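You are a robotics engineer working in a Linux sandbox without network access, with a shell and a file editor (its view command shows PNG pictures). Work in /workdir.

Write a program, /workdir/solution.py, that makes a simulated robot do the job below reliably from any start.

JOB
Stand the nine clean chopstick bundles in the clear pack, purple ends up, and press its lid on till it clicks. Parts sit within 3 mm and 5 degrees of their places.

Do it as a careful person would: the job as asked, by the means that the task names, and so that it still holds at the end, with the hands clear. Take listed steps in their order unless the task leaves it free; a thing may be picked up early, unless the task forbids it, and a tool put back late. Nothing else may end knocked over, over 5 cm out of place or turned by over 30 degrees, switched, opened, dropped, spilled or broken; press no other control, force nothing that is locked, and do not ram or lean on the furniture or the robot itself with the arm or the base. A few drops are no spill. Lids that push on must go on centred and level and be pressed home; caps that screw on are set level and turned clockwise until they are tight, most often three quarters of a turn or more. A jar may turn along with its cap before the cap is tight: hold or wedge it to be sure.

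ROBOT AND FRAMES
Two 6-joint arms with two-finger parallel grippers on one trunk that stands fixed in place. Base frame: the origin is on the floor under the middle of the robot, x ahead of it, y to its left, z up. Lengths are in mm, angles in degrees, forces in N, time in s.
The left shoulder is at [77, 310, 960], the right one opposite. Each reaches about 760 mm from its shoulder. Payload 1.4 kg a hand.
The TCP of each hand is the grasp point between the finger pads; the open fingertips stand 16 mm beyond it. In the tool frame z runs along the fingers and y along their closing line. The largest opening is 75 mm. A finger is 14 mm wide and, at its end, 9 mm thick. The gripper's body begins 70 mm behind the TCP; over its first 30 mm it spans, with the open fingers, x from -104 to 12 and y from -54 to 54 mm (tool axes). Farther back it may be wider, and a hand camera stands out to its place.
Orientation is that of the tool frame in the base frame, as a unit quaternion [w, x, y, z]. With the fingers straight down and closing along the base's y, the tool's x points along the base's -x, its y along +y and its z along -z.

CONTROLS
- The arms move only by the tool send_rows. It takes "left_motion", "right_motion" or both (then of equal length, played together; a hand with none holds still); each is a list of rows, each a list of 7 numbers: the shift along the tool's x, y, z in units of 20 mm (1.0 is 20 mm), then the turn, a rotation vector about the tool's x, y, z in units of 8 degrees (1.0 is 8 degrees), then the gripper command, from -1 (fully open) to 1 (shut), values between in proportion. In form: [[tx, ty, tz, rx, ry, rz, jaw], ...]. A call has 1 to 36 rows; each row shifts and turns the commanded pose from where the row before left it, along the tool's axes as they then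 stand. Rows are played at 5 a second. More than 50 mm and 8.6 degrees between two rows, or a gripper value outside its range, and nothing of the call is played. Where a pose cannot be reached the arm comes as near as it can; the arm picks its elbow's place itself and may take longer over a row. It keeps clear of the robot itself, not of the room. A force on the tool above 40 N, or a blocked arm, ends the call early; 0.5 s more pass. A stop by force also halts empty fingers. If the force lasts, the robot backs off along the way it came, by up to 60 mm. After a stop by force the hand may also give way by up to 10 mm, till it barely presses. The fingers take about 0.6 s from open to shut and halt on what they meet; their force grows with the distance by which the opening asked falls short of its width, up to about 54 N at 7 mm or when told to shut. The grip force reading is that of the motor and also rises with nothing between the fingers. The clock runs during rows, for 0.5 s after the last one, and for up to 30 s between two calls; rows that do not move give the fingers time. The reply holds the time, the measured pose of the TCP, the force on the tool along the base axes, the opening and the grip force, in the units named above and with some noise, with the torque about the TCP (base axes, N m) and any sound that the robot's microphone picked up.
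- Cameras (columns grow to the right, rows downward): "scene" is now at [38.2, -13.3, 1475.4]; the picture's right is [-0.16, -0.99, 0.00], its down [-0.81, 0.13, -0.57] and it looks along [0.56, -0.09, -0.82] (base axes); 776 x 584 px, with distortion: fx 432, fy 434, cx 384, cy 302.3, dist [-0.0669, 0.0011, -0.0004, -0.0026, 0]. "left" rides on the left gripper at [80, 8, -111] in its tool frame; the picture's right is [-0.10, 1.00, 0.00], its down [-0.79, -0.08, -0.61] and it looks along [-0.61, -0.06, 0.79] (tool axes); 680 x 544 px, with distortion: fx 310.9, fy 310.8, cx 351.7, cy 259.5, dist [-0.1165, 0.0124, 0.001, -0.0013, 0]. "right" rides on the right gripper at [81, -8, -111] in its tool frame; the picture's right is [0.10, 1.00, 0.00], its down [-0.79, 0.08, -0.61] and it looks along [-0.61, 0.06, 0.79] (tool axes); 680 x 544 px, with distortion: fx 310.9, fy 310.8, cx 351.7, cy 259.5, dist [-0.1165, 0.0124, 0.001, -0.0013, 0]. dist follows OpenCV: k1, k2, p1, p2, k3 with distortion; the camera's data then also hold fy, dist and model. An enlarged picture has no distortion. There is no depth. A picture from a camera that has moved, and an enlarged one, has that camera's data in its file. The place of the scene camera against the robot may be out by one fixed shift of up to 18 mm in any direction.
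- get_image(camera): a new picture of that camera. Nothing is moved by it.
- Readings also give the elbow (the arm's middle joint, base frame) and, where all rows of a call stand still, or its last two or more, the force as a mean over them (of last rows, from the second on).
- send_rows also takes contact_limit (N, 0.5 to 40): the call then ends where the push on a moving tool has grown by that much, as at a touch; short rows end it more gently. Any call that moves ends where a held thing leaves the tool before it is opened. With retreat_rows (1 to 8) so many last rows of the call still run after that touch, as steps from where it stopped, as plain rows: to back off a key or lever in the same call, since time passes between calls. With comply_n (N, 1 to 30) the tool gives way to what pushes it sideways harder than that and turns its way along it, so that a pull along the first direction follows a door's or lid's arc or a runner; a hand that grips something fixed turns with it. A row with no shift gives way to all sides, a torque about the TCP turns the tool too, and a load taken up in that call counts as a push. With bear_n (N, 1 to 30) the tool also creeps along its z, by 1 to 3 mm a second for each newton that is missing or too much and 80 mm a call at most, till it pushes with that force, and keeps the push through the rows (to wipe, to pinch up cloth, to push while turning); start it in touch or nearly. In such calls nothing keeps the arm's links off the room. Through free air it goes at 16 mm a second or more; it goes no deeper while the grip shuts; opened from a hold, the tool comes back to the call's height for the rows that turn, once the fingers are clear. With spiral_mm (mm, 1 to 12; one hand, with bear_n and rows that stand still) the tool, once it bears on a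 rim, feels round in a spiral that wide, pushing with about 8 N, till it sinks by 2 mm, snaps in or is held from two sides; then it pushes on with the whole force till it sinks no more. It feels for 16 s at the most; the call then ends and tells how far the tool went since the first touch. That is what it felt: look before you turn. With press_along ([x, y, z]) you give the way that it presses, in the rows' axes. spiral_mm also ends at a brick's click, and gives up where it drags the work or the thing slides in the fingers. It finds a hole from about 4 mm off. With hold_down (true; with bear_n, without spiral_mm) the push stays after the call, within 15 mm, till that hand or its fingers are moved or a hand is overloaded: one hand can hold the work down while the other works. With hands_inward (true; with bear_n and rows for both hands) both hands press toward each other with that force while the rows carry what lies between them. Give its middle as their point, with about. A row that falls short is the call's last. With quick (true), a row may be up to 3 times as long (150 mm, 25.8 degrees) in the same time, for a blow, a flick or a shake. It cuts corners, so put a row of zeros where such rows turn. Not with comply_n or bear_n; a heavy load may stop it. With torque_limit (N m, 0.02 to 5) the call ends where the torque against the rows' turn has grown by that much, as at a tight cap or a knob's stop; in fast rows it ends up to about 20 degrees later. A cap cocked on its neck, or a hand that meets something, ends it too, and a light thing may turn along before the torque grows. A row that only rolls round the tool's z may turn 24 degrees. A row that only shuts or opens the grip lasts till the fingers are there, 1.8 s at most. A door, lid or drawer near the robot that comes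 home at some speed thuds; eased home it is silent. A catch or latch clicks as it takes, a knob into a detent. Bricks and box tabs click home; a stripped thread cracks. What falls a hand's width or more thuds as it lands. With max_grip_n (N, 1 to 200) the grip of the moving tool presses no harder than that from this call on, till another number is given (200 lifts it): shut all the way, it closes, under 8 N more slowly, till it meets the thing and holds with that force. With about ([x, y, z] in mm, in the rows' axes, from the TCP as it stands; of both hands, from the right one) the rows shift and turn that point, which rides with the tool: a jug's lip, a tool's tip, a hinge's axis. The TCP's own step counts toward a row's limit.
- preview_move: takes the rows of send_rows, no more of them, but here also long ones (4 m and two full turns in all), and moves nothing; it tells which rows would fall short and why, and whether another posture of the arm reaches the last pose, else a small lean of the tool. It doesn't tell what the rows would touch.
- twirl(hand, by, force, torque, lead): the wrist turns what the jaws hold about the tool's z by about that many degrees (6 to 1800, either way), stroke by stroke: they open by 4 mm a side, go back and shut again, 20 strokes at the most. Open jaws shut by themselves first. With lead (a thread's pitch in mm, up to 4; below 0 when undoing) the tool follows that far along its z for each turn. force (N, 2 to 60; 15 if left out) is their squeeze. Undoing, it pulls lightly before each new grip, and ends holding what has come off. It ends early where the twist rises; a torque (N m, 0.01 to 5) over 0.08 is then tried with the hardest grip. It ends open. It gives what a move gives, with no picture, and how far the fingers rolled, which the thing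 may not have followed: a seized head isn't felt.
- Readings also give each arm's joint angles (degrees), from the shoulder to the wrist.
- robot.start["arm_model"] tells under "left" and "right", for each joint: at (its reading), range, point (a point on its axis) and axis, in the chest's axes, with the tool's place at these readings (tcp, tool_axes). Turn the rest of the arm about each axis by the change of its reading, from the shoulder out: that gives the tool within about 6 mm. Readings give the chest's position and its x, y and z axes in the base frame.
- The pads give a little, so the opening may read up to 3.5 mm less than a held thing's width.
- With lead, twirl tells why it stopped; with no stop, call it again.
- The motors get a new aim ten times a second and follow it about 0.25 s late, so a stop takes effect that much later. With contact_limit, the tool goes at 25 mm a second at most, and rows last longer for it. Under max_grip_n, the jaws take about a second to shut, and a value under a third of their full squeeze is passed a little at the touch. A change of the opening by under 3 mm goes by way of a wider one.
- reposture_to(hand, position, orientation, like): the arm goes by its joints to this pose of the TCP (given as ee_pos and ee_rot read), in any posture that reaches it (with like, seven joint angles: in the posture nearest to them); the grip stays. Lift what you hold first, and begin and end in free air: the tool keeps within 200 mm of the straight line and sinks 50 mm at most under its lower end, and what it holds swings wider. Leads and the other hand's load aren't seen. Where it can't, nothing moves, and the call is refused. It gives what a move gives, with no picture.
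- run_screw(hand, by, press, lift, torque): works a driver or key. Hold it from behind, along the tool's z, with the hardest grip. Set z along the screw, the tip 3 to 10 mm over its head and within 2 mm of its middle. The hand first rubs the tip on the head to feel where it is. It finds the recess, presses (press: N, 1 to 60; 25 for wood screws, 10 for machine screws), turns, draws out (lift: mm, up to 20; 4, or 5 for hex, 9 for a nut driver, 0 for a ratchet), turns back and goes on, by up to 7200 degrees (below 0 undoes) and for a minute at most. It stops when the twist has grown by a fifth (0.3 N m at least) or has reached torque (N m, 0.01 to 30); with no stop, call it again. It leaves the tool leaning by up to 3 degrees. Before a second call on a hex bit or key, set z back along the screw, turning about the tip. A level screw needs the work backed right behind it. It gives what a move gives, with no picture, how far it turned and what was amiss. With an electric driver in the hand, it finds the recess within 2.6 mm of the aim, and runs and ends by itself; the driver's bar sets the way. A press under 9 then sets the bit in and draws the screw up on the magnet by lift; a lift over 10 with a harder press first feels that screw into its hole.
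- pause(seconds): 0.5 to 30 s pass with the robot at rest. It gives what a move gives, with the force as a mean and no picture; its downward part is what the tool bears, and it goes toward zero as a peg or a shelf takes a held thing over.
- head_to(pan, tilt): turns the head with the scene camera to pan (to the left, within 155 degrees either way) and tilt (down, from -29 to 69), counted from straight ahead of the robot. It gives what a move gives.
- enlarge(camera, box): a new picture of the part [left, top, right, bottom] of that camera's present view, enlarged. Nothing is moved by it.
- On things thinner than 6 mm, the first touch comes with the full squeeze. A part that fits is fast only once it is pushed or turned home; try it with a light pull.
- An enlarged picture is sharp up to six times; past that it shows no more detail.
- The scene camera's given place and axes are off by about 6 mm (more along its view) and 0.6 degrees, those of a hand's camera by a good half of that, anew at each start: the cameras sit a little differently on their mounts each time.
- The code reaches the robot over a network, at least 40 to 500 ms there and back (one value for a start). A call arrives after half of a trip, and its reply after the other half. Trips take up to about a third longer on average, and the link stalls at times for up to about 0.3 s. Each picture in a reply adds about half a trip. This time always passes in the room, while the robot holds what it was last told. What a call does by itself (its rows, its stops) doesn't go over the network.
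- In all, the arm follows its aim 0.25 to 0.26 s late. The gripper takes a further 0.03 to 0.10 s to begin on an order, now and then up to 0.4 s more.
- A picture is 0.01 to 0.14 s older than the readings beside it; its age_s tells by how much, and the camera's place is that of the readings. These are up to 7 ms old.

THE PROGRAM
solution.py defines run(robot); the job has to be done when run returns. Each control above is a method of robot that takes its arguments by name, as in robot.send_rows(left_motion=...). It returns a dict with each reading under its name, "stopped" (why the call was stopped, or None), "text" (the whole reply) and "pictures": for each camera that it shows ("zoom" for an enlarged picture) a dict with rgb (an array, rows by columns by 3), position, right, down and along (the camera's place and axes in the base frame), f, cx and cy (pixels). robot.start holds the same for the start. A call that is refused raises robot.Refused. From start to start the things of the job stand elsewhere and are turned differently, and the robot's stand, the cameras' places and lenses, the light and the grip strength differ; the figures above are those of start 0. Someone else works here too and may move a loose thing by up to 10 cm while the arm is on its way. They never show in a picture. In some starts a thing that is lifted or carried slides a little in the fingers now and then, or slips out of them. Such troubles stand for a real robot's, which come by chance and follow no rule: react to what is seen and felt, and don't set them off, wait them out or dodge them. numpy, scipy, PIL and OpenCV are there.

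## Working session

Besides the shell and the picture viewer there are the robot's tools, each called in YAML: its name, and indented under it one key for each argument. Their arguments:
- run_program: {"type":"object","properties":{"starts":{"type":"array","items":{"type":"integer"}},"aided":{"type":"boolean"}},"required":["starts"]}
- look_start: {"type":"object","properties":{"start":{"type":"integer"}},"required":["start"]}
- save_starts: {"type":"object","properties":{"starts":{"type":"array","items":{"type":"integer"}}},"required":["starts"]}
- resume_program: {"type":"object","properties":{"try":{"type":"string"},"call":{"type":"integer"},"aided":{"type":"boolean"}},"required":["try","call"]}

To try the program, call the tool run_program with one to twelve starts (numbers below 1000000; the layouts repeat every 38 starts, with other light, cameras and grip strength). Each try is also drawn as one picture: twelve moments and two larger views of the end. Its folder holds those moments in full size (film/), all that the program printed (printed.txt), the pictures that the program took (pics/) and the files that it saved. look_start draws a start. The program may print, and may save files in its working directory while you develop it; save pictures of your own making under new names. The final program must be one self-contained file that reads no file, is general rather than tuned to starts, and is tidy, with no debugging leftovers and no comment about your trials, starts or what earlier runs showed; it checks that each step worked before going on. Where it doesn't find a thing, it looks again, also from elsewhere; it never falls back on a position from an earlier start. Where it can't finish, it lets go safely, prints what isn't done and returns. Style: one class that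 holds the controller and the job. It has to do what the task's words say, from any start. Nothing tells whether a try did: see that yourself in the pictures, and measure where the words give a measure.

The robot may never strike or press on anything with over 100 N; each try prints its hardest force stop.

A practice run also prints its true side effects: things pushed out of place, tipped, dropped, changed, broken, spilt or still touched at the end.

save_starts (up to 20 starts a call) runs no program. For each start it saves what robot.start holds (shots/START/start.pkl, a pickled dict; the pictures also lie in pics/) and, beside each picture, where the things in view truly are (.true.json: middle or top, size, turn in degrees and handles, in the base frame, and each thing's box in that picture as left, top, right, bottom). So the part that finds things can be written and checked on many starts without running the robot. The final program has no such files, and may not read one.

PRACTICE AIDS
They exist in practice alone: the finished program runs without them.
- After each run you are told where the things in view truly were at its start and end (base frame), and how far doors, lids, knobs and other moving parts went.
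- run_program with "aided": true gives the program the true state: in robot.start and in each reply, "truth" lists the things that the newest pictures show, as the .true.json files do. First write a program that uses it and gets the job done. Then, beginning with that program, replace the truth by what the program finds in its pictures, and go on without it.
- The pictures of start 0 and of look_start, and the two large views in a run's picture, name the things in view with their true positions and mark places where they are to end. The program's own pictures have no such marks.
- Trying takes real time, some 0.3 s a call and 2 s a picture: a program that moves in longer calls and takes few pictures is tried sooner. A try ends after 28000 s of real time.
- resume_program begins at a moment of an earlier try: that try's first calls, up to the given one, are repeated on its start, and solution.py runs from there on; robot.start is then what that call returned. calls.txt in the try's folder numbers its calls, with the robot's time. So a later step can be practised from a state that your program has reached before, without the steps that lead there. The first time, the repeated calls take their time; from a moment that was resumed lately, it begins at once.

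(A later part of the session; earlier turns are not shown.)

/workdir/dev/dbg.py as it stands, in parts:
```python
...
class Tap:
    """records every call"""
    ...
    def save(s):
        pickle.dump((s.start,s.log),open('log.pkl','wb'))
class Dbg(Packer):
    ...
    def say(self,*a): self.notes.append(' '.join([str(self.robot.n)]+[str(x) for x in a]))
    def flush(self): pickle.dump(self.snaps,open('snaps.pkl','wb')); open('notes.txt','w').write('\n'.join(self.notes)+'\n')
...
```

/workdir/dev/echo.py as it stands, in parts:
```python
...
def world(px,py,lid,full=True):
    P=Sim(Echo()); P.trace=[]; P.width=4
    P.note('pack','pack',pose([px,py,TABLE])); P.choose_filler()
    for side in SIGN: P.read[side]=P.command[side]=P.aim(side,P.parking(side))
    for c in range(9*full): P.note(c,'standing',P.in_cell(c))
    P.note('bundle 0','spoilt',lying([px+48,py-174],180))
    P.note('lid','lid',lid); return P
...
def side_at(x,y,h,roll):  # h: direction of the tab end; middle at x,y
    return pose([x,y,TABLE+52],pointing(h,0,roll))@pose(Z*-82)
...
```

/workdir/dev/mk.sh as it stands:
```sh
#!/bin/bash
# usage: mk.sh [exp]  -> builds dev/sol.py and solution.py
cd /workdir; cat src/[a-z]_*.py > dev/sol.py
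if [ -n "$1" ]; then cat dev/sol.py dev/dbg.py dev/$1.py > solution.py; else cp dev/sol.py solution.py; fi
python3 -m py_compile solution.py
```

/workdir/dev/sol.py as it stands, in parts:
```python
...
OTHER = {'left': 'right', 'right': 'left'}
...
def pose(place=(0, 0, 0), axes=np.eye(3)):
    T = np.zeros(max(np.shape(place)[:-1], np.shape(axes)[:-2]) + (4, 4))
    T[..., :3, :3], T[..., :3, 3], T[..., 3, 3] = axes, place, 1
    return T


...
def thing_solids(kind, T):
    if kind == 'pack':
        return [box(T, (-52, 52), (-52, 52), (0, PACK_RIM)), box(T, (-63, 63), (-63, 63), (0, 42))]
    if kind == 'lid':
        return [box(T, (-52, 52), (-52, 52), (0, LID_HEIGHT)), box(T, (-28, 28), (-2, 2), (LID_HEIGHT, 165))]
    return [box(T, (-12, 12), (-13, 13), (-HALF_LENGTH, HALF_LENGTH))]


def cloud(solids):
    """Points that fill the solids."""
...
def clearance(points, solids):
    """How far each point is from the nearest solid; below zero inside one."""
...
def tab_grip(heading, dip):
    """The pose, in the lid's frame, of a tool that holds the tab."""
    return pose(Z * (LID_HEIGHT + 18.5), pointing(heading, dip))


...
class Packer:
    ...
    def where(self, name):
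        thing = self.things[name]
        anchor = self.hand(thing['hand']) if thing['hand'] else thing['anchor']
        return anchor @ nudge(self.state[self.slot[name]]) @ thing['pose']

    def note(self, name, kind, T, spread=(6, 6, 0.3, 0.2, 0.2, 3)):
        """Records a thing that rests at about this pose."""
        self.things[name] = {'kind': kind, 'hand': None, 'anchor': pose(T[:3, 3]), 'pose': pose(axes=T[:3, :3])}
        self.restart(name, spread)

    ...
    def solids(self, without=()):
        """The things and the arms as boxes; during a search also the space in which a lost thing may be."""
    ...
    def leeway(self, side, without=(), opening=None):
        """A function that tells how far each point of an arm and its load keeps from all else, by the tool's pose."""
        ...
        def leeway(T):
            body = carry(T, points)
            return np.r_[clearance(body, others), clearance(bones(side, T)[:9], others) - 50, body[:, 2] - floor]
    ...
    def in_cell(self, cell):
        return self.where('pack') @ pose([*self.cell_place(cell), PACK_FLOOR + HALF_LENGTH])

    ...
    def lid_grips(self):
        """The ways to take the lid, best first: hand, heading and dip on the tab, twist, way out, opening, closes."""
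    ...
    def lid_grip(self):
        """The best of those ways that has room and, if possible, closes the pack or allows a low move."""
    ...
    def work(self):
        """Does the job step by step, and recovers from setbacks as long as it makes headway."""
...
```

```bash
cd /workdir/dev; export OMP_NUM_THREADS=1 OPENBLAS_NUM_THREADS=1; cat > e9.py <<'E'
from echo import *
import collections,warnings; warnings.simplefilter('ignore')
k=int(sys.argv[1]); rng=np.random.default_rng(k); C=collections.Counter()
if k==0:
    T=side_at(682,-278,148,0); P=world(435,-50,T)
    for side,h,d,tw,out,op,cl in P.lid_grips():
        lee=P.leeway(side,['lid',OTHER[side]],op); g=tab_grip(h+tw,d); print(side,h,d,tw,op,[(round(lee(pose(out*b)@T@g).min()),lee(pose(out*b)@T@g).argmin(),len(lee(T))) for b in (0,50)])
while sum(C.values())<45:
    px,py=rng.choice([335,385,435,485]),rng.choice([-150,-100,-50,0,50]); x,y,h,r=rng.uniform(-20,250),rng.uniform(-300,300),rng.uniform(-180,180),rng.choice([0,90])
    T=side_at(px+x,py+y,h,r); P=world(px,py,T)
    if clearance(cloud(thing_solids('lid',T)),P.solids(without=['lid'])).min()<0: continue
    try: P.lid_grip(); C['ok']+=1
    except RuntimeError: C['no']+=1; print(px,py,round(x),round(y),'h',round(h),r,len(P.lid_grips()),flush=True)
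print(C)
E
(timeout 170 python3 e9.py 0 > o0 2>&1 &  timeout 170 python3 e9.py 1 > o1 2>&1; wait); cat o0 o1
```

```text
right 270 8 10 75 [(-10, np.int64(225), 639), (-8, np.int64(216), 639)]
right 270 2 10 75 [(-8, np.int64(225), 639), (-8, np.int64(216), 639)]
right 270 15 10 75 [(-10, np.int64(225), 639), (-8, np.int64(73), 639)]
right 90 80 -10 75 [(-17, np.int64(326), 639), (-37, np.int64(323), 639)]
right 270 80 -10 75 [(-21, np.int64(323), 639), (-57, np.int64(323), 639)]
485 0 53 -275 h -174 0 14
485 0 144 138 h 16 90 0
435 -50 146 -70 h 179 90 28
385 -50 220 260 h -51 90 0
435 -100 140 -97 h -39 0 3
485 -50 45 226 h -159 90 16
385 -50 123 171 h -31 0 5
435 0 232 -231 h 82 90 15
485 50 20 284 h 140 90 1
385 50 110 -161 h 109 0 25
435 -100 185 8 h 154 0 13
385 -150 207 -260 h -56 0 0
385 -50 201 76 h 165 90 26
485 -50 226 -274 h 116 90 28
385 -50 244 165 h -69 90 23
435 50 65 -190 h 137 0 45
435 50 87 246 h 22 0 0
435 -50 136 61 h 166 0 6
335 -150 115 146 h -116 90 19
485 -100 0 -258 h 133 0 25
435 0 114 -202 h 63 0 21
335 -150 136 -182 h 111 90 70
485 50 205 -71 h -63 0 4
435 50 191 -9 h -28 0 0
Counter({'no': 24, 'ok': 21})
385 50 203 -54 h 18 0 0
485 -150 102 -220 h -35 0 0
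485 -100 51 150 h -79 0 36
485 -100 23 282 h 6 0 0
335 -50 190 68 h 150 90 36
435 0 140 -144 h 122 90 39
435 -50 118 152 h -127 90 33
485 -150 193 -185 h 109 90 26
335 0 157 -41 h 132 0 29
485 50 46 -146 h -154 90 26
435 -50 112 -172 h -132 0 1
485 -50 192 -123 h 97 90 39
435 50 241 -59 h -74 0 12
435 50 14 140 h -112 90 32
385 50 207 -66 h 171 0 7
435 0 100 -174 h 146 0 29
485 -50 213 139 h 37 90 0
385 -100 191 -149 h -153 90 9
485 -100 189 18 h 40 90 0
385 50 195 103 h 124 0 2
335 50 156 64 h -168 90 7
335 -100 240 152 h -58 0 14
335 0 167 -202 h -171 0 28
335 -100 154 268 h -54 90 31
385 50 104 202 h -160 90 35
Counter({'no': 25, 'ok': 20})
```

```bash
cd /workdir/dev; cat > exp_t.py <<'E'

import builtins, traceback, sys
def instrument(P):
    def show(*a):
        builtins.print('[%d]'%P.robot.n,*a); P.say('>>>',*a)
        e=sys.exc_info()[1]
        if e is not None and not isinstance(e,RuntimeError): builtins.print(traceback.format_exc())
    globals()['print']=show
class LidOnly(Dbg):
    def fill(self):
        for c in range(9): self.note(c,'standing',self.in_cell(c))
    def let_down(self,name,T):
        print('let down by',self.things[name]['hand'],np.round(T[:3,3]-self.where('pack')[:3,3]),'from',np.round(self.where(name)[:3,3]-T[:3,3])); super().let_down(name,T)
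    def set_down(self,*a): print('HIGH set_down'); super().set_down(*a)
    def put_lid_on(self): print('closing with',self.things['lid']['hand'],'filler',self.filler); super().put_lid_on()
    def learn_rim(self,h): print('rim %.1f'%h); super().learn_rim(h)
def run(robot):
    t=Tap(robot); P=LidOnly(t); instrument(P)
    try: P.work()
    finally: P.flush(); t.save()
E
./mk.sh exp_t
```

```text
(no output)
```

run_program:
  starts: [286,288,292,295,276,281,273,289,294]

```text
start 286: the program ran to its end; ended at 392 s after 153 calls; force stops 0; side effects: none; picture: runs/044_start286/film.png
truly, at the start (base frame, mm): chopstick bundle middle [552.0, 8.0, 752.0], turned -86.0 degrees; chopstick bundle middle [472.0, 78.0, 752.0], turned -91.0 degrees; chopstick bundle middle [441.0, 138.0, 752.0], turned -90.0 degrees; chopstick bundle middle [495.0, 184.0, 752.0], turned -91.0 degrees; chopstick bundle middle [520.0, 236.0, 752.0], turned -87.0 degrees; chopstick bundle middle [476.0, -228.0, 752.0], turned -89.0 degrees; chopstick bundle middle [584.0, -331.0, 752.0], turned -91.0 degrees; chopstick bundle middle [482.0, -383.0, 752.0], turned -90.0 degrees; chopstick bundle middle [459.0, -472.0, 752.0], turned -91.0 degrees; clear lid middle [694.0, -112.0, 822.0], turned 90.0 degrees; clear pack middle [435.0, -100.0, 818.0], turned -90.0 degrees; scrap tray middle [385.0, 495.0, 752.0], turned -90.0 degrees; spoilt bundle middle [483.0, -274.0, 752.0], turned -89.0 degrees; thumb nut middle [510.0, 425.0, 747.0], turned -90.0 degrees; thumb nut middle [510.0, 375.0, 747.0], turned -90.0 degrees; element cover middle [470.0, 550.0, 747.0], turned -90.0 degrees
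truly, at the end (base frame, mm): chopstick bundle middle [552.0, 8.0, 752.0], turned -86.0 degrees; chopstick bundle middle [472.0, 78.0, 752.0], turned -91.0 degrees; chopstick bundle middle [441.0, 138.0, 752.0], turned -90.0 degrees; chopstick bundle middle [495.0, 184.0, 752.0], turned -91.0 degrees; chopstick bundle middle [520.0, 236.0, 752.0], turned -87.0 degrees; chopstick bundle middle [476.0, -228.0, 752.0], turned -89.0 degrees; chopstick bundle middle [584.0, -331.0, 752.0], turned -91.0 degrees; chopstick bundle middle [482.0, -383.0, 752.0], turned -90.0 degrees; chopstick bundle middle [459.0, -472.0, 752.0], turned -91.0 degrees; clear lid middle [434.0, -101.0, 949.0], turned 90.0 degrees; scrap tray middle [385.0, 495.0, 752.0], turned -90.0 degrees; yellow chopstick rest middle [370.0, -555.0, 748.0], turned 5.0 degrees; blue chopstick rest middle [370.0, -625.0, 748.0], turned -6.0 degrees; element cover middle [470.0, 550.0, 747.0], turned -90.0 degrees; thumb nut middle [510.0, 425.0, 747.0], turned -90.0 degrees; thumb nut middle [510.0, 375.0, 747.0], turned -90.0 degrees
[41] let down by right [172.  -1.   0.] from [ 0.  2. 28.]
[51] Setback: the lid is not where it was.
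[89] let down by right [140.  -0.   0.] from [ 7. -1. 42.]
[104] closing with left filler left
[153] Done: nine bundles stand in the pack and the lid has clicked home.

start 288: the program ran to its end; ended at 220 s after 90 calls; force stops 0; side effects: none; picture: runs/044_start288/film.png
truly, at the start (base frame, mm): chopstick bundle middle [455.0, 40.0, 752.0], turned -91.0 degrees; chopstick bundle middle [449.0, 110.0, 752.0], turned -99.0 degrees; chopstick bundle middle [448.0, 182.0, 752.0], turned -86.0 degrees; chopstick bundle middle [475.0, 246.0, 752.0], turned -90.0 degrees; chopstick bundle middle [474.0, 292.0, 752.0], turned -89.0 degrees; chopstick bundle middle [474.0, -158.0, 752.0], turned -95.0 degrees; chopstick bundle middle [491.0, -279.0, 752.0], turned -90.0 degrees; chopstick bundle middle [508.0, -328.0, 752.0], turned -87.0 degrees; chopstick bundle middle [475.0, -415.0, 752.0], turned -99.0 degrees; clear lid middle [683.0, -49.0, 822.0], turned -151.0 degrees; yellow chopstick rest middle [370.0, -505.0, 748.0], turned 5.0 degrees; scrap tray middle [385.0, 545.0, 752.0], turned -90.0 degrees; blue chopstick rest middle [370.0, -575.0, 748.0], turned -6.0 degrees; thumb nut middle [510.0, 425.0, 747.0], turned -90.0 degrees; thumb nut middle [510.0, 475.0, 747.0], turned -90.0 degrees; element cover middle [470.0, 600.0, 747.0], turned -90.0 degrees
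truly, at the end (base frame, mm): chopstick bundle middle [455.0, 40.0, 752.0], turned -91.0 degrees; chopstick bundle middle [449.0, 110.0, 752.0], turned -99.0 degrees; chopstick bundle middle [448.0, 182.0, 752.0], turned -86.0 degrees; chopstick bundle middle [475.0, 246.0, 752.0], turned -90.0 degrees; chopstick bundle middle [474.0, 292.0, 752.0], turned -89.0 degrees; chopstick bundle middle [474.0, -158.0, 752.0], turned -95.0 degrees; chopstick bundle middle [491.0, -279.0, 752.0], turned -90.0 degrees; chopstick bundle middle [508.0, -328.0, 752.0], turned -87.0 degrees; chopstick bundle middle [475.0, -415.0, 752.0], turned -99.0 degrees; clear lid middle [434.0, -51.0, 949.0], turned -89.0 degrees; yellow chopstick rest middle [370.0, -505.0, 748.0], turned 5.0 degrees; scrap tray middle [385.0, 545.0, 752.0], turned -90.0 degrees; blue chopstick rest middle [370.0, -575.0, 748.0], turned -6.0 degrees; element cover middle [470.0, 600.0, 747.0], turned -90.0 degrees; thumb nut middle [510.0, 475.0, 747.0], turned -90.0 degrees; thumb nut middle [510.0, 425.0, 747.0], turned -90.0 degrees
[40] closing with right filler left
[90] Done: nine bundles stand in the pack and the lid has clicked home.

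start 292: the program ran to its end; ended at 404 s after 194 calls; force stops 0; side effects: none; picture: runs/044_start292/film.png
truly, at the start (base frame, mm): chopstick bundle middle [554.0, 5.0, 752.0], turned -97.0 degrees; chopstick bundle middle [565.0, 83.0, 752.0], turned -91.0 degrees; chopstick bundle middle [524.0, 126.0, 752.0], turned -90.0 degrees; chopstick bundle middle [517.0, 184.0, 752.0], turned -88.0 degrees; chopstick bundle middle [526.0, 242.0, 752.0], turned -89.0 degrees; chopstick bundle middle [539.0, -217.0, 752.0], turned -91.0 degrees; chopstick bundle middle [593.0, -328.0, 752.0], turned -93.0 degrees; chopstick bundle middle [548.0, -386.0, 752.0], turned -89.0 degrees; chopstick bundle middle [486.0, -490.0, 752.0], turned -82.0 degrees; clear lid middle [656.0, -110.0, 822.0], turned -152.0 degrees; scrap tray middle [435.0, 495.0, 752.0], turned -90.0 degrees; yellow chopstick rest middle [420.0, -555.0, 748.0], turned 5.0 degrees; blue chopstick rest middle [420.0, -625.0, 748.0], turned -6.0 degrees; element cover middle [520.0, 550.0, 747.0], turned -90.0 degrees; thumb nut middle [560.0, 425.0, 747.0], turned -90.0 degrees; thumb nut middle [560.0, 375.0, 747.0], turned -90.0 degrees
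truly, at the end (base frame, mm): chopstick bundle middle [554.0, 5.0, 752.0], turned -97.0 degrees; chopstick bundle middle [565.0, 83.0, 752.0], turned -91.0 degrees; chopstick bundle middle [524.0, 126.0, 752.0], turned -90.0 degrees; chopstick bundle middle [517.0, 184.0, 752.0], turned -88.0 degrees; chopstick bundle middle [526.0, 242.0, 752.0], turned -89.0 degrees; chopstick bundle middle [539.0, -217.0, 752.0], turned -91.0 degrees; chopstick bundle middle [593.0, -328.0, 752.0], turned -93.0 degrees; chopstick bundle middle [548.0, -386.0, 752.0], turned -89.0 degrees; chopstick bundle middle [486.0, -490.0, 752.0], turned -82.0 degrees; clear lid middle [485.0, -101.0, 949.0], turned -91.0 degrees; scrap tray middle [435.0, 495.0, 752.0], turned -90.0 degrees; yellow chopstick rest middle [420.0, -555.0, 748.0], turned 5.0 degrees; blue chopstick rest middle [420.0, -625.0, 748.0], turned -6.0 degrees; element cover middle [520.0, 550.0, 747.0], turned -90.0 degrees; thumb nut middle [560.0, 425.0, 747.0], turned -90.0 degrees; thumb nut middle [560.0, 375.0, 747.0], turned -90.0 degrees
[40] HIGH set_down
[40] Setback: there is no room to put the lid down.
[45] HIGH set_down
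[46] let down by left [237. 269.  -0.] from [-1. -4. 50.]
[60] closing with left filler left
[91] rim -1.6
[105] rim -0.8
[121] rim -0.1
[136] rim -0.5
[194] Done: nine bundles stand in the pack and the lid has clicked home.

start 295: the program ran to its end; ended at 705 s after 214 calls; force stops 0; side effects: none; picture: runs/044_start295/film.png
truly, at the start (base frame, mm): chopstick bundle middle [552.0, 8.0, 752.0], turned -93.0 degrees; chopstick bundle middle [533.0, 74.0, 752.0], turned -89.0 degrees; chopstick bundle middle [518.0, 130.0, 752.0], turned -90.0 degrees; chopstick bundle middle [523.0, 197.0, 752.0], turned -90.0 degrees; chopstick bundle middle [524.0, 242.0, 752.0], turned -89.0 degrees; chopstick bundle middle [557.0, -215.0, 752.0], turned -94.0 degrees; chopstick bundle middle [544.0, -329.0, 752.0], turned -89.0 degrees; chopstick bundle middle [532.0, -383.0, 752.0], turned -90.0 degrees; chopstick bundle middle [586.0, -476.0, 752.0], turned -75.0 degrees; clear lid middle [688.0, -104.0, 822.0], turned -104.0 degrees; scrap tray middle [435.0, 495.0, 752.0], turned -90.0 degrees; yellow chopstick rest middle [420.0, -555.0, 748.0], turned 5.0 degrees; blue chopstick rest middle [420.0, -625.0, 748.0], turned -6.0 degrees; element cover middle [520.0, 550.0, 747.0], turned -90.0 degrees; thumb nut middle [560.0, 425.0, 747.0], turned -90.0 degrees; thumb nut middle [560.0, 375.0, 747.0], turned -90.0 degrees
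truly, at the end (base frame, mm): chopstick bundle middle [552.0, 8.0, 752.0], turned -93.0 degrees; chopstick bundle middle [533.0, 74.0, 752.0], turned -89.0 degrees; chopstick bundle middle [518.0, 130.0, 752.0], turned -90.0 degrees; chopstick bundle middle [523.0, 197.0, 752.0], turned -90.0 degrees; chopstick bundle middle [524.0, 242.0, 752.0], turned -89.0 degrees; chopstick bundle middle [557.0, -215.0, 752.0], turned -94.0 degrees; chopstick bundle middle [544.0, -329.0, 752.0], turned -89.0 degrees; chopstick bundle middle [532.0, -383.0, 752.0], turned -90.0 degrees; chopstick bundle middle [586.0, -476.0, 752.0], turned -75.0 degrees; clear lid middle [659.0, -98.0, 822.0], turned -105.0 degrees; yellow chopstick rest middle [420.0, -555.0, 748.0], turned 5.0 degrees; scrap tray middle [435.0, 495.0, 752.0], turned -90.0 degrees; blue chopstick rest middle [420.0, -625.0, 748.0], turned -6.0 degrees; element cover middle [520.0, 550.0, 747.0], turned -90.0 degrees; thumb nut middle [560.0, 425.0, 747.0], turned -90.0 degrees; thumb nut middle [560.0, 375.0, 747.0], turned -90.0 degrees
[42] HIGH set_down
[42] Setback: there is no room to put the lid down.
[46] HIGH set_down
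[46] Setback: there is no room to put the lid down.
[50] HIGH set_down
[50] Setback: there is no room to put the lid down.
[53] HIGH set_down
[54] let down by right [172.  -0.   0.] from [-4. -3. 32.]
[94] HIGH set_down
[94] Setback: there is no room to put the lid down.
[98] HIGH set_down
[98] Setback: there is no room to put the lid down.
[102] HIGH set_down
[102] Setback: there is no room to put the lid down.
[105] HIGH set_down
[106] let down by right [172.  -0.   0.] from [-2. -1. 44.]
[146] HIGH set_down
[146] Setback: there is no room to put the lid down.
[150] HIGH set_down
[150] Setback: there is no room to put the lid down.
[154] HIGH set_down
[154] Setback: there is no room to put the lid down.
[157] HIGH set_down
[158] let down by right [172.  -1.   0.] from [-2. -3. 39.]
[196] HIGH set_down
[196] Setback: there is no room to put the lid down.
[200] HIGH set_down
[200] Setback: there is no room to put the lid down.
[204] HIGH set_down
[204] Setback: there is no room to put the lid down.
[207] HIGH set_down
[208] let down by right [172.  -1.   0.] from [-4.  2. 47.]
[214] Not done: 9 of nine bundles stand in the pack, and the lid is not home.

start 276: the program ran to its end; ended at 372 s after 141 calls; force stops 0; side effects: none; picture: runs/044_start276/film.png
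truly, at the start (base frame, mm): chopstick bundle middle [497.0, 61.0, 752.0], turned -90.0 degrees; chopstick bundle middle [496.0, 116.0, 752.0], turned -94.0 degrees; chopstick bundle middle [467.0, 184.0, 752.0], turned -89.0 degrees; chopstick bundle middle [483.0, 236.0, 752.0], turned -91.0 degrees; chopstick bundle middle [455.0, 294.0, 752.0], turned -89.0 degrees; chopstick bundle middle [532.0, -156.0, 752.0], turned -92.0 degrees; chopstick bundle middle [592.0, -283.0, 752.0], turned -93.0 degrees; chopstick bundle middle [542.0, -336.0, 752.0], turned -89.0 degrees; chopstick bundle middle [534.0, -399.0, 752.0], turned -98.0 degrees; clear lid middle [585.0, -39.0, 822.0], turned 26.0 degrees; yellow chopstick rest middle [370.0, -505.0, 748.0], turned 5.0 degrees; scrap tray middle [385.0, 545.0, 752.0], turned -90.0 degrees; blue chopstick rest middle [370.0, -575.0, 748.0], turned -6.0 degrees; thumb nut middle [510.0, 425.0, 747.0], turned -90.0 degrees; thumb nut middle [510.0, 475.0, 747.0], turned -90.0 degrees; element cover middle [470.0, 600.0, 747.0], turned -90.0 degrees
truly, at the end (base frame, mm): chopstick bundle middle [497.0, 61.0, 752.0], turned -90.0 degrees; chopstick bundle middle [496.0, 116.0, 752.0], turned -94.0 degrees; chopstick bundle middle [467.0, 184.0, 752.0], turned -89.0 degrees; chopstick bundle middle [483.0, 236.0, 752.0], turned -91.0 degrees; chopstick bundle middle [455.0, 294.0, 752.0], turned -89.0 degrees; chopstick bundle middle [532.0, -156.0, 752.0], turned -92.0 degrees; chopstick bundle middle [592.0, -283.0, 752.0], turned -93.0 degrees; chopstick bundle middle [542.0, -336.0, 752.0], turned -89.0 degrees; chopstick bundle middle [534.0, -399.0, 752.0], turned -98.0 degrees; clear lid middle [435.0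, -51.0, 949.0], turned 90.0 degrees; yellow chopstick rest middle [370.0, -505.0, 748.0], turned 5.0 degrees; scrap tray middle [385.0, 545.0, 752.0], turned -90.0 degrees; blue chopstick rest middle [370.0, -575.0, 748.0], turned -6.0 degrees; element cover middle [470.0, 600.0, 747.0], turned -90.0 degrees; thumb nut middle [510.0, 475.0, 747.0], turned -90.0 degrees; thumb nut middle [510.0, 425.0, 747.0], turned -90.0 degrees
[40] let down by left [172.   1.  -0.] from [-4.  6. 21.]
[50] Setback: the lid is not where it was.
[89] closing with right filler left
[141] Done: nine bundles stand in the pack and the lid has clicked home.

start 281: the program ran to its end; ended at 229 s after 102 calls; force stops 0; side effects: none; picture: runs/044_start281/film.png
truly, at the start (base frame, mm): chopstick bundle middle [456.0, 10.0, 752.0], turned -95.0 degrees; chopstick bundle middle [485.0, 67.0, 752.0], turned -90.0 degrees; chopstick bundle middle [435.0, 127.0, 752.0], turned -84.0 degrees; chopstick bundle middle [477.0, 189.0, 752.0], turned -91.0 degrees; chopstick bundle middle [461.0, 239.0, 752.0], turned -90.0 degrees; chopstick bundle middle [494.0, -218.0, 752.0], turned -95.0 degrees; chopstick bundle middle [507.0, -331.0, 752.0], turned -94.0 degrees; chopstick bundle middle [472.0, -384.0, 752.0], turned -92.0 degrees; chopstick bundle middle [449.0, -468.0, 752.0], turned -78.0 degrees; clear lid middle [615.0, -109.0, 822.0], turned 19.0 degrees; scrap tray middle [385.0, 495.0, 752.0], turned -90.0 degrees; yellow chopstick rest middle [370.0, -555.0, 748.0], turned 5.0 degrees; blue chopstick rest middle [370.0, -625.0, 748.0], turned -6.0 degrees; thumb nut middle [510.0, 425.0, 747.0], turned -90.0 degrees; thumb nut middle [510.0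, 375.0, 747.0], turned -90.0 degrees; element cover middle [470.0, 550.0, 747.0], turned -90.0 degrees
truly, at the end (base frame, mm): chopstick bundle middle [456.0, 10.0, 752.0], turned -95.0 degrees; chopstick bundle middle [485.0, 67.0, 752.0], turned -90.0 degrees; chopstick bundle middle [435.0, 127.0, 752.0], turned -84.0 degrees; chopstick bundle middle [477.0, 189.0, 752.0], turned -91.0 degrees; chopstick bundle middle [461.0, 239.0, 752.0], turned -90.0 degrees; chopstick bundle middle [494.0, -218.0, 752.0], turned -95.0 degrees; chopstick bundle middle [507.0, -331.0, 752.0], turned -94.0 degrees; chopstick bundle middle [472.0, -384.0, 752.0], turned -92.0 degrees; chopstick bundle middle [449.0, -468.0, 752.0], turned -78.0 degrees; clear lid middle [435.0, -101.0, 949.0], turned 89.0 degrees; scrap tray middle [385.0, 495.0, 752.0], turned -90.0 degrees; yellow chopstick rest middle [370.0, -555.0, 748.0], turned 5.0 degrees; blue chopstick rest middle [370.0, -625.0, 748.0], turned -6.0 degrees; element cover middle [470.0, 550.0, 747.0], turned -90.0 degrees; thumb nut middle [510.0, 425.0, 747.0], turned -90.0 degrees; thumb nut middle [510.0, 375.0, 747.0], turned -90.0 degrees
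[40] let down by left [236. 119.  -0.] from [-0.  9. 26.]
[54] closing with left filler left
[102] Done: nine bundles stand in the pack and the lid has clicked home.

start 273: the program ran to its end; ended at 266 s after 110 calls; force stops 0; side effects: none; picture: runs/044_start273/film.png
truly, at the start (base frame, mm): chopstick bundle middle [549.0, 172.0, 752.0], turned -87.0 degrees; chopstick bundle middle [532.0, 225.0, 752.0], turned -89.0 degrees; chopstick bundle middle [560.0, 282.0, 752.0], turned -93.0 degrees; chopstick bundle middle [523.0, 341.0, 752.0], turned -93.0 degrees; chopstick bundle middle [524.0, 392.0, 752.0], turned -89.0 degrees; chopstick bundle middle [564.0, -72.0, 752.0], turned -87.0 degrees; chopstick bundle middle [545.0, -179.0, 752.0], turned -89.0 degrees; chopstick bundle middle [534.0, -235.0, 752.0], turned -90.0 degrees; chopstick bundle middle [583.0, -313.0, 752.0], turned -85.0 degrees; clear lid middle [643.0, 23.0, 822.0], turned 178.0 degrees; yellow chopstick rest middle [420.0, -405.0, 748.0], turned 5.0 degrees; blue chopstick rest middle [420.0, -475.0, 748.0], turned -6.0 degrees; scrap tray middle [435.0, 645.0, 752.0], turned -90.0 degrees; thumb nut middle [560.0, 525.0, 747.0], turned -90.0 degrees; thumb nut middle [560.0, 575.0, 747.0], turned -90.0 degrees; black chopstick middle [600.0, -445.0, 758.0], turned 0.0 degrees
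truly, at the end (base frame, mm): chopstick bundle middle [549.0, 172.0, 752.0], turned -87.0 degrees; chopstick bundle middle [532.0, 225.0, 752.0], turned -89.0 degrees; chopstick bundle middle [560.0, 282.0, 752.0], turned -93.0 degrees; chopstick bundle middle [523.0, 341.0, 752.0], turned -93.0 degrees; chopstick bundle middle [524.0, 392.0, 752.0], turned -89.0 degrees; chopstick bundle middle [564.0, -72.0, 752.0], turned -87.0 degrees; chopstick bundle middle [545.0, -179.0, 752.0], turned -89.0 degrees; chopstick bundle middle [534.0, -235.0, 752.0], turned -90.0 degrees; chopstick bundle middle [583.0, -313.0, 752.0], turned -85.0 degrees; clear lid middle [484.0, 50.0, 949.0], turned 90.0 degrees; blue chopstick rest middle [420.0, -475.0, 748.0], turned -6.0 degrees; yellow chopstick rest middle [420.0, -405.0, 748.0], turned 5.0 degrees; scrap tray middle [435.0, 645.0, 752.0], turned -90.0 degrees; thumb nut middle [560.0, 525.0, 747.0], turned -90.0 degrees; thumb nut middle [560.0, 575.0, 747.0], turned -90.0 degrees; bamboo case middle [505.0, -715.0, 753.0], turned -90.0 degrees
[40] let down by right [172.  -0.   0.] from [-0. -7. 22.]
[55] closing with left filler right
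[110] Done: nine bundles stand in the pack and the lid has clicked home.

start 289: the program ran to its end; ended at 236 s after 105 calls; force stops 0; side effects: none; picture: runs/044_start289/film.png
truly, at the start (base frame, mm): chopstick bundle middle [433.0, 175.0, 752.0], turned -91.0 degrees; chopstick bundle middle [435.0, 222.0, 752.0], turned -91.0 degrees; chopstick bundle middle [425.0, 287.0, 752.0], turned -91.0 degrees; chopstick bundle middle [433.0, 336.0, 752.0], turned -91.0 degrees; chopstick bundle middle [471.0, 382.0, 752.0], turned -91.0 degrees; chopstick bundle middle [473.0, -44.0, 752.0], turned -87.0 degrees; chopstick bundle middle [491.0, -176.0, 752.0], turned -87.0 degrees; chopstick bundle middle [426.0, -226.0, 752.0], turned -89.0 degrees; chopstick bundle middle [385.0, -286.0, 752.0], turned -87.0 degrees; clear lid middle [553.0, 74.0, 822.0], turned -1.0 degrees; yellow chopstick rest middle [320.0, -405.0, 748.0], turned 5.0 degrees; blue chopstick rest middle [320.0, -475.0, 748.0], turned -6.0 degrees; scrap tray middle [335.0, 645.0, 752.0], turned -90.0 degrees; thumb nut middle [460.0, 525.0, 747.0], turned -90.0 degrees; black chopstick middle [500.0, -445.0, 758.0], turned 0.0 degrees; red chopstick middle [500.0, -417.0, 758.0], turned 0.0 degrees
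truly, at the end (base frame, mm): chopstick bundle middle [433.0, 175.0, 752.0], turned -91.0 degrees; chopstick bundle middle [435.0, 222.0, 752.0], turned -91.0 degrees; chopstick bundle middle [425.0, 287.0, 752.0], turned -91.0 degrees; chopstick bundle middle [433.0, 336.0, 752.0], turned -91.0 degrees; chopstick bundle middle [471.0, 382.0, 752.0], turned -91.0 degrees; chopstick bundle middle [473.0, -44.0, 752.0], turned -87.0 degrees; chopstick bundle middle [491.0, -176.0, 752.0], turned -87.0 degrees; chopstick bundle middle [426.0, -226.0, 752.0], turned -89.0 degrees; chopstick bundle middle [385.0, -286.0, 752.0], turned -87.0 degrees; clear lid middle [385.0, 51.0, 949.0], turned -89.0 degrees; blue chopstick rest middle [320.0, -475.0, 748.0], turned -6.0 degrees; yellow chopstick rest middle [320.0, -405.0, 748.0], turned 5.0 degrees; scrap tray middle [335.0, 645.0, 752.0], turned -90.0 degrees; thumb nut middle [460.0, 525.0, 747.0], turned -90.0 degrees; thumb nut middle [460.0, 575.0, 747.0], turned -90.0 degrees; yellow chopstick middle [500.0, -473.0, 758.0], turned 0.0 degrees
[40] let down by right [172.  30.  -0.] from [ 4. -3. 30.]
[55] closing with left filler right
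[105] Done: nine bundles stand in the pack and the lid has clicked home.

start 294: the program ran to its end; ended at 258 s after 104 calls; force stops 0; side effects: none; picture: runs/044_start294/film.png
truly, at the start (base frame, mm): chopstick bundle middle [442.0, -37.0, 752.0], turned -89.0 degrees; chopstick bundle middle [424.0, 19.0, 752.0], turned -85.0 degrees; chopstick bundle middle [443.0, 83.0, 752.0], turned -89.0 degrees; chopstick bundle middle [419.0, 131.0, 752.0], turned -90.0 degrees; chopstick bundle middle [409.0, 187.0, 752.0], turned -87.0 degrees; chopstick bundle middle [437.0, -247.0, 752.0], turned -84.0 degrees; chopstick bundle middle [456.0, -380.0, 752.0], turned -93.0 degrees; chopstick bundle middle [432.0, -433.0, 752.0], turned -90.0 degrees; chopstick bundle middle [548.0, -497.0, 752.0], turned -85.0 degrees; clear lid middle [521.0, -135.0, 822.0], turned -168.0 degrees; clear pack middle [385.0, -150.0, 818.0], turned -90.0 degrees; spoilt bundle middle [433.0, -324.0, 752.0], turned -89.0 degrees; scrap tray middle [335.0, 445.0, 752.0], turned -90.0 degrees; thumb nut middle [460.0, 325.0, 747.0], turned -90.0 degrees; thumb nut middle [460.0, 375.0, 747.0], turned -90.0 degrees; cover clip middle [520.0, 325.0, 749.0], turned -90.0 degrees
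truly, at the end (base frame, mm): chopstick bundle middle [442.0, -37.0, 752.0], turned -89.0 degrees; chopstick bundle middle [424.0, 19.0, 752.0], turned -85.0 degrees; chopstick bundle middle [443.0, 83.0, 752.0], turned -89.0 degrees; chopstick bundle middle [419.0, 131.0, 752.0], turned -90.0 degrees; chopstick bundle middle [409.0, 187.0, 752.0], turned -87.0 degrees; chopstick bundle middle [437.0, -247.0, 752.0], turned -84.0 degrees; chopstick bundle middle [456.0, -380.0, 752.0], turned -93.0 degrees; chopstick bundle middle [432.0, -433.0, 752.0], turned -90.0 degrees; chopstick bundle middle [548.0, -497.0, 752.0], turned -85.0 degrees; clear lid middle [385.0, -150.0, 949.0], turned -90.0 degrees; scrap tray middle [335.0, 445.0, 752.0], turned -90.0 degrees; yellow chopstick rest middle [320.0, -605.0, 748.0], turned 5.0 degrees; element cover middle [420.0, 500.0, 747.0], turned -90.0 degrees; blue chopstick rest middle [320.0, -675.0, 748.0], turned -6.0 degrees; thumb nut middle [460.0, 375.0, 747.0], turned -90.0 degrees; spoilt bundle middle [433.0, -324.0, 752.0], turned -89.0 degrees
[40] let down by left [236.  32.   0.] from [ 4. -2. 44.]
[54] closing with left filler left
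[104] Done: nine bundles stand in the pack and the lid has clicked home.
```

```bash
cd /workdir; cp dev/plain_042.py solution.py; for s in 286 276 292; do echo == $s; awk '$1>=30' runs/044_start$s/notes.txt | grep -v '^[0-9]*     bundle' | cut -c1-170 | head -32; done; ls runs/044_start286/o_0[3-5]* runs/044_start276/o_0[3-5]*
```

```text
== 286
31 measure ['left'] lid fa9 ne9 ta6 moved [-0.3 -0.6  0.   0.   0.  -0. ]
35 measure ['right'] lid ta6 moved [ 0.2 -1.4  0.9  0.   0.  -0.7]
41 >>> let down by right [172.  -1.   0.] from [ 0.  2. 28.]
48 measure ['left'] lid fa9 ne9 ta6 moved [ 0.1  3.1 -0.1  0.  -0.   1. ]
51 measure ['left'] lid ta1 moved [-0.2  0.9  0.1 -0.   0.  -0.3]
51 >>> Setback: the lid is not where it was.
60 measure ['left'] ck:|0:899|1:989|2:899|3:99|4:999|5:999|6:|7:|9:9
62 measure ['left'] ck:|0:859|1:699|2:899|3:|4:999|5:699|6:|7:|9:
64 measure ['left'] ck:9|0:998|1:99|2:999|3:|4:999|5:|6:|7:|9:9
66 measure ['left'] ck:|0:|1:|2:99|3:99|4:9|5:|6:|7:|9:9
70 measure ['right'] ck:|0:99|1:|2:|3:599|4:699|5:|6:699|7:999|9:99
72 measure ['right'] ck:|0:|1:|2:9|3:799|4:|5:|6:999|7:689|9:999
74 measure ['right'] ck:8|0:|1:|2:9|3:899|4:9|5:|6:999|7:999|9:
76 measure ['right'] ck:|0:|1:|2:9|3:999|4:59|5:|6:99|7:|9:
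77 measure ['scene', 'left', 'left', 'left', 'left', 'right', 'right', 'right', 'right'] lid co9 fa8 ne9 ta6 moved [ 0.4  0.7 -0.  -0.  -0.1 -0. ]
77     lid lid [224.5 -57.4  -0.2] z [ -0.  -0. 100.]
77 surveyed 0 + 9
79 measure ['left'] lid fa9 ne9 ta8 moved [-2.2 -1.4  0.  -0.  -0.  -0.2]
83 measure ['right'] lid ta7 moved [ 0.8 -1.1  0.4  0.   0.   0.3]
89 >>> let down by right [140.  -0.   0.] from [ 7. -1. 42.]
96 measure ['left'] lid fa9 ne9 ta6 moved [ 3.1  0.7 -0.   0.1 -0.   0.1]
99 measure ['left'] lid ta9 moved [-0.3 -3.2 -0.3  0.   0.  -0.4]
104 >>> closing with left filler left
107 measure ['left', 'scene'] lid ne9 ta6 moved [ 1.2  0.4  1.4  0.2  0.3 -0. ]
127 measure ['scene'] lid ne9 ta8 moved [ 0.2  3.  -2.6  0.5 -0.3  0.1]
153 measure ['scene'] lid ne9 ta9 moved [ 0.2 -0.2 -3.2  0.  -0.1 -0.2]
153 >>> Done: nine bundles stand in the pack and the lid has clicked home.
== 276
31 measure ['left'] lid co9 fa9 ne9 ta7 moved [-0.3 -0.7  0.   0.   0.   0.1]
34 measure ['left'] lid ta8 moved [-0.5 -2.5 -1.1  0.  -0.   0. ]
40 >>> let down by left [172.   1.  -0.] from [-4.  6. 21.]
46 measure ['left'] lid fa8 ne9 ta7 moved [ 4.5 -0.8 -0.  -0.   0.   0.4]
50 measure ['right'] lid ta3 moved [ 0.1  1.4 -0.  -0.  -0.   0.3]
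50 >>> Setback: the lid is not where it was.
60 measure ['left'] ck:|0:899|1:499|2:|3:999|4:|5:799|6:999|7:|8:9
62 measure ['left'] ck:|0:999|1:899|2:99|3:599|4:|5:999|6:889|7:|8:
64 measure ['left'] ck:9|0:999|1:999|2:9|3:|4:|5:999|6:|7:|8:
66 measure ['left'] ck:|0:99|1:|2:5|3:|4:|5:99|6:|7:|8:9
70 measure ['right'] ck:|0:87|1:99|2:99|3:8|4:899|5:89|6:|7:999|8:999
72 measure ['right'] ck:|0:|1:|2:999|3:|4:999|5:|6:|7:99|8:999
74 measure ['right'] ck:9|0:|1:|2:999|3:|4:799|5:|6:|7:797|8:
76 measure ['right'] ck:|0:9|1:|2:999|3:|4:99|5:79|6:|7:|8:
77 measure ['scene', 'left', 'left', 'left', 'left', 'right', 'right', 'right', 'right'] lid co9 fa9 ne9 ta7 moved [ 0.7  0.1 -0.3 -0.   0.   0.9]
77     lid lid [174.9   3.3  -0.5] z [ -0.   0. 100.]
77 surveyed 0 + 9
79 measure ['left'] lid fa8 ne9 ta7 moved [-0.7 -0.6  0.   0.   0.   0.1]
83 measure ['right'] lid ta8 moved [ 0.1  0.6  0.2 -0.  -0.   1.8]
89 >>> closing with right filler left
92 measure ['right', 'scene'] lid ne9 ta5 moved [ 4.1  4.2 -1.1  1.5  0.5 -0.1]
112 measure ['scene'] lid co9 ne7 ta7 moved [-0.4  0.8 -1.1 -0.1 -0.3  0.1]
141 measure ['scene'] lid co9 ne9 ta9 moved [ 0.1 -0.2 -1.6  0.  -0.1 -0.2]
141 >>> Done: nine bundles stand in the pack and the lid has clicked home.
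== 292
31 measure ['left'] lid co9 fa9 ne9 ta5 moved [ 0.1 -1.8  0.   0.   0.  -0. ]
34 measure ['left'] lid ta5 moved [ 0.5 -0.4 -0.3  0.   0.   0. ]
40 >>> HIGH set_down
40 >>> Setback: there is no room to put the lid down.
45 >>> HIGH set_down
46 >>> let down by left [237. 269.  -0.] from [-1. -4. 50.]
52 measure ['left'] lid fa9 ne9 ta4 moved [ 1.6 -2.  -0.   0.1  0.1  0.2]
55 measure ['left'] lid ta4 moved [-0.1 -0.6 -0.8  0.  -0.   0.1]
60 >>> closing with left filler left
63 measure ['left', 'scene'] lid ne8 ta6 moved [-1.   1.6  1.1  0.6 -0.1  0. ]
83 measure ['scene'] lid ne4 ta0 moved [-0.8 -1.4  0.9 -0.3  0.3  0. ]
91 >>> rim -1.6
96 measure ['scene'] lid ne1 ta0 moved [-3.9 -1.2  0.4 -0.2  0.7 -0.1]
105 >>> rim -0.8
113 measure ['scene'] lid ne4 ta0 moved [-0.4 -1.   0.4 -0.1  0.3 -0.1]
121 >>> rim -0.1
125 measure ['scene'] lid ne0 ta0 moved [-0.8 -1.1  0.3 -0.2  0.2 -0. ]
136 >>> rim -0.5
146 measure ['left', 'scene'] lid ne4 ta4 moved [-7.4  3.4 -2.8  1.2  1.2 -0.2]
146 measure ['left', 'scene'] lid ne9 ta6 moved [-6.9  4.  -2.5  1.3 -1.8 -0. ]
167 measure ['scene'] lid ne9 ta7 moved [ 1.7  1.7 -3.4  0.   0.  -0. ]
194 measure ['scene'] lid ne9 ta9 moved [ 0.1 -0.1 -2.8  0.  -0.1 -0.1]
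194 >>> Done: nine bundles stand in the pack and the lid has clicked home.
runs/044_start276/o_031.jpg
runs/044_start276/o_034.jpg
runs/044_start276/o_046.jpg
runs/044_start276/o_050.jpg
runs/044_start276/o_057.jpg
runs/044_start286/o_031.jpg
runs/044_start286/o_035.jpg
runs/044_start286/o_048.jpg
runs/044_start286/o_051.jpg
runs/044_start286/o_057.jpg
```

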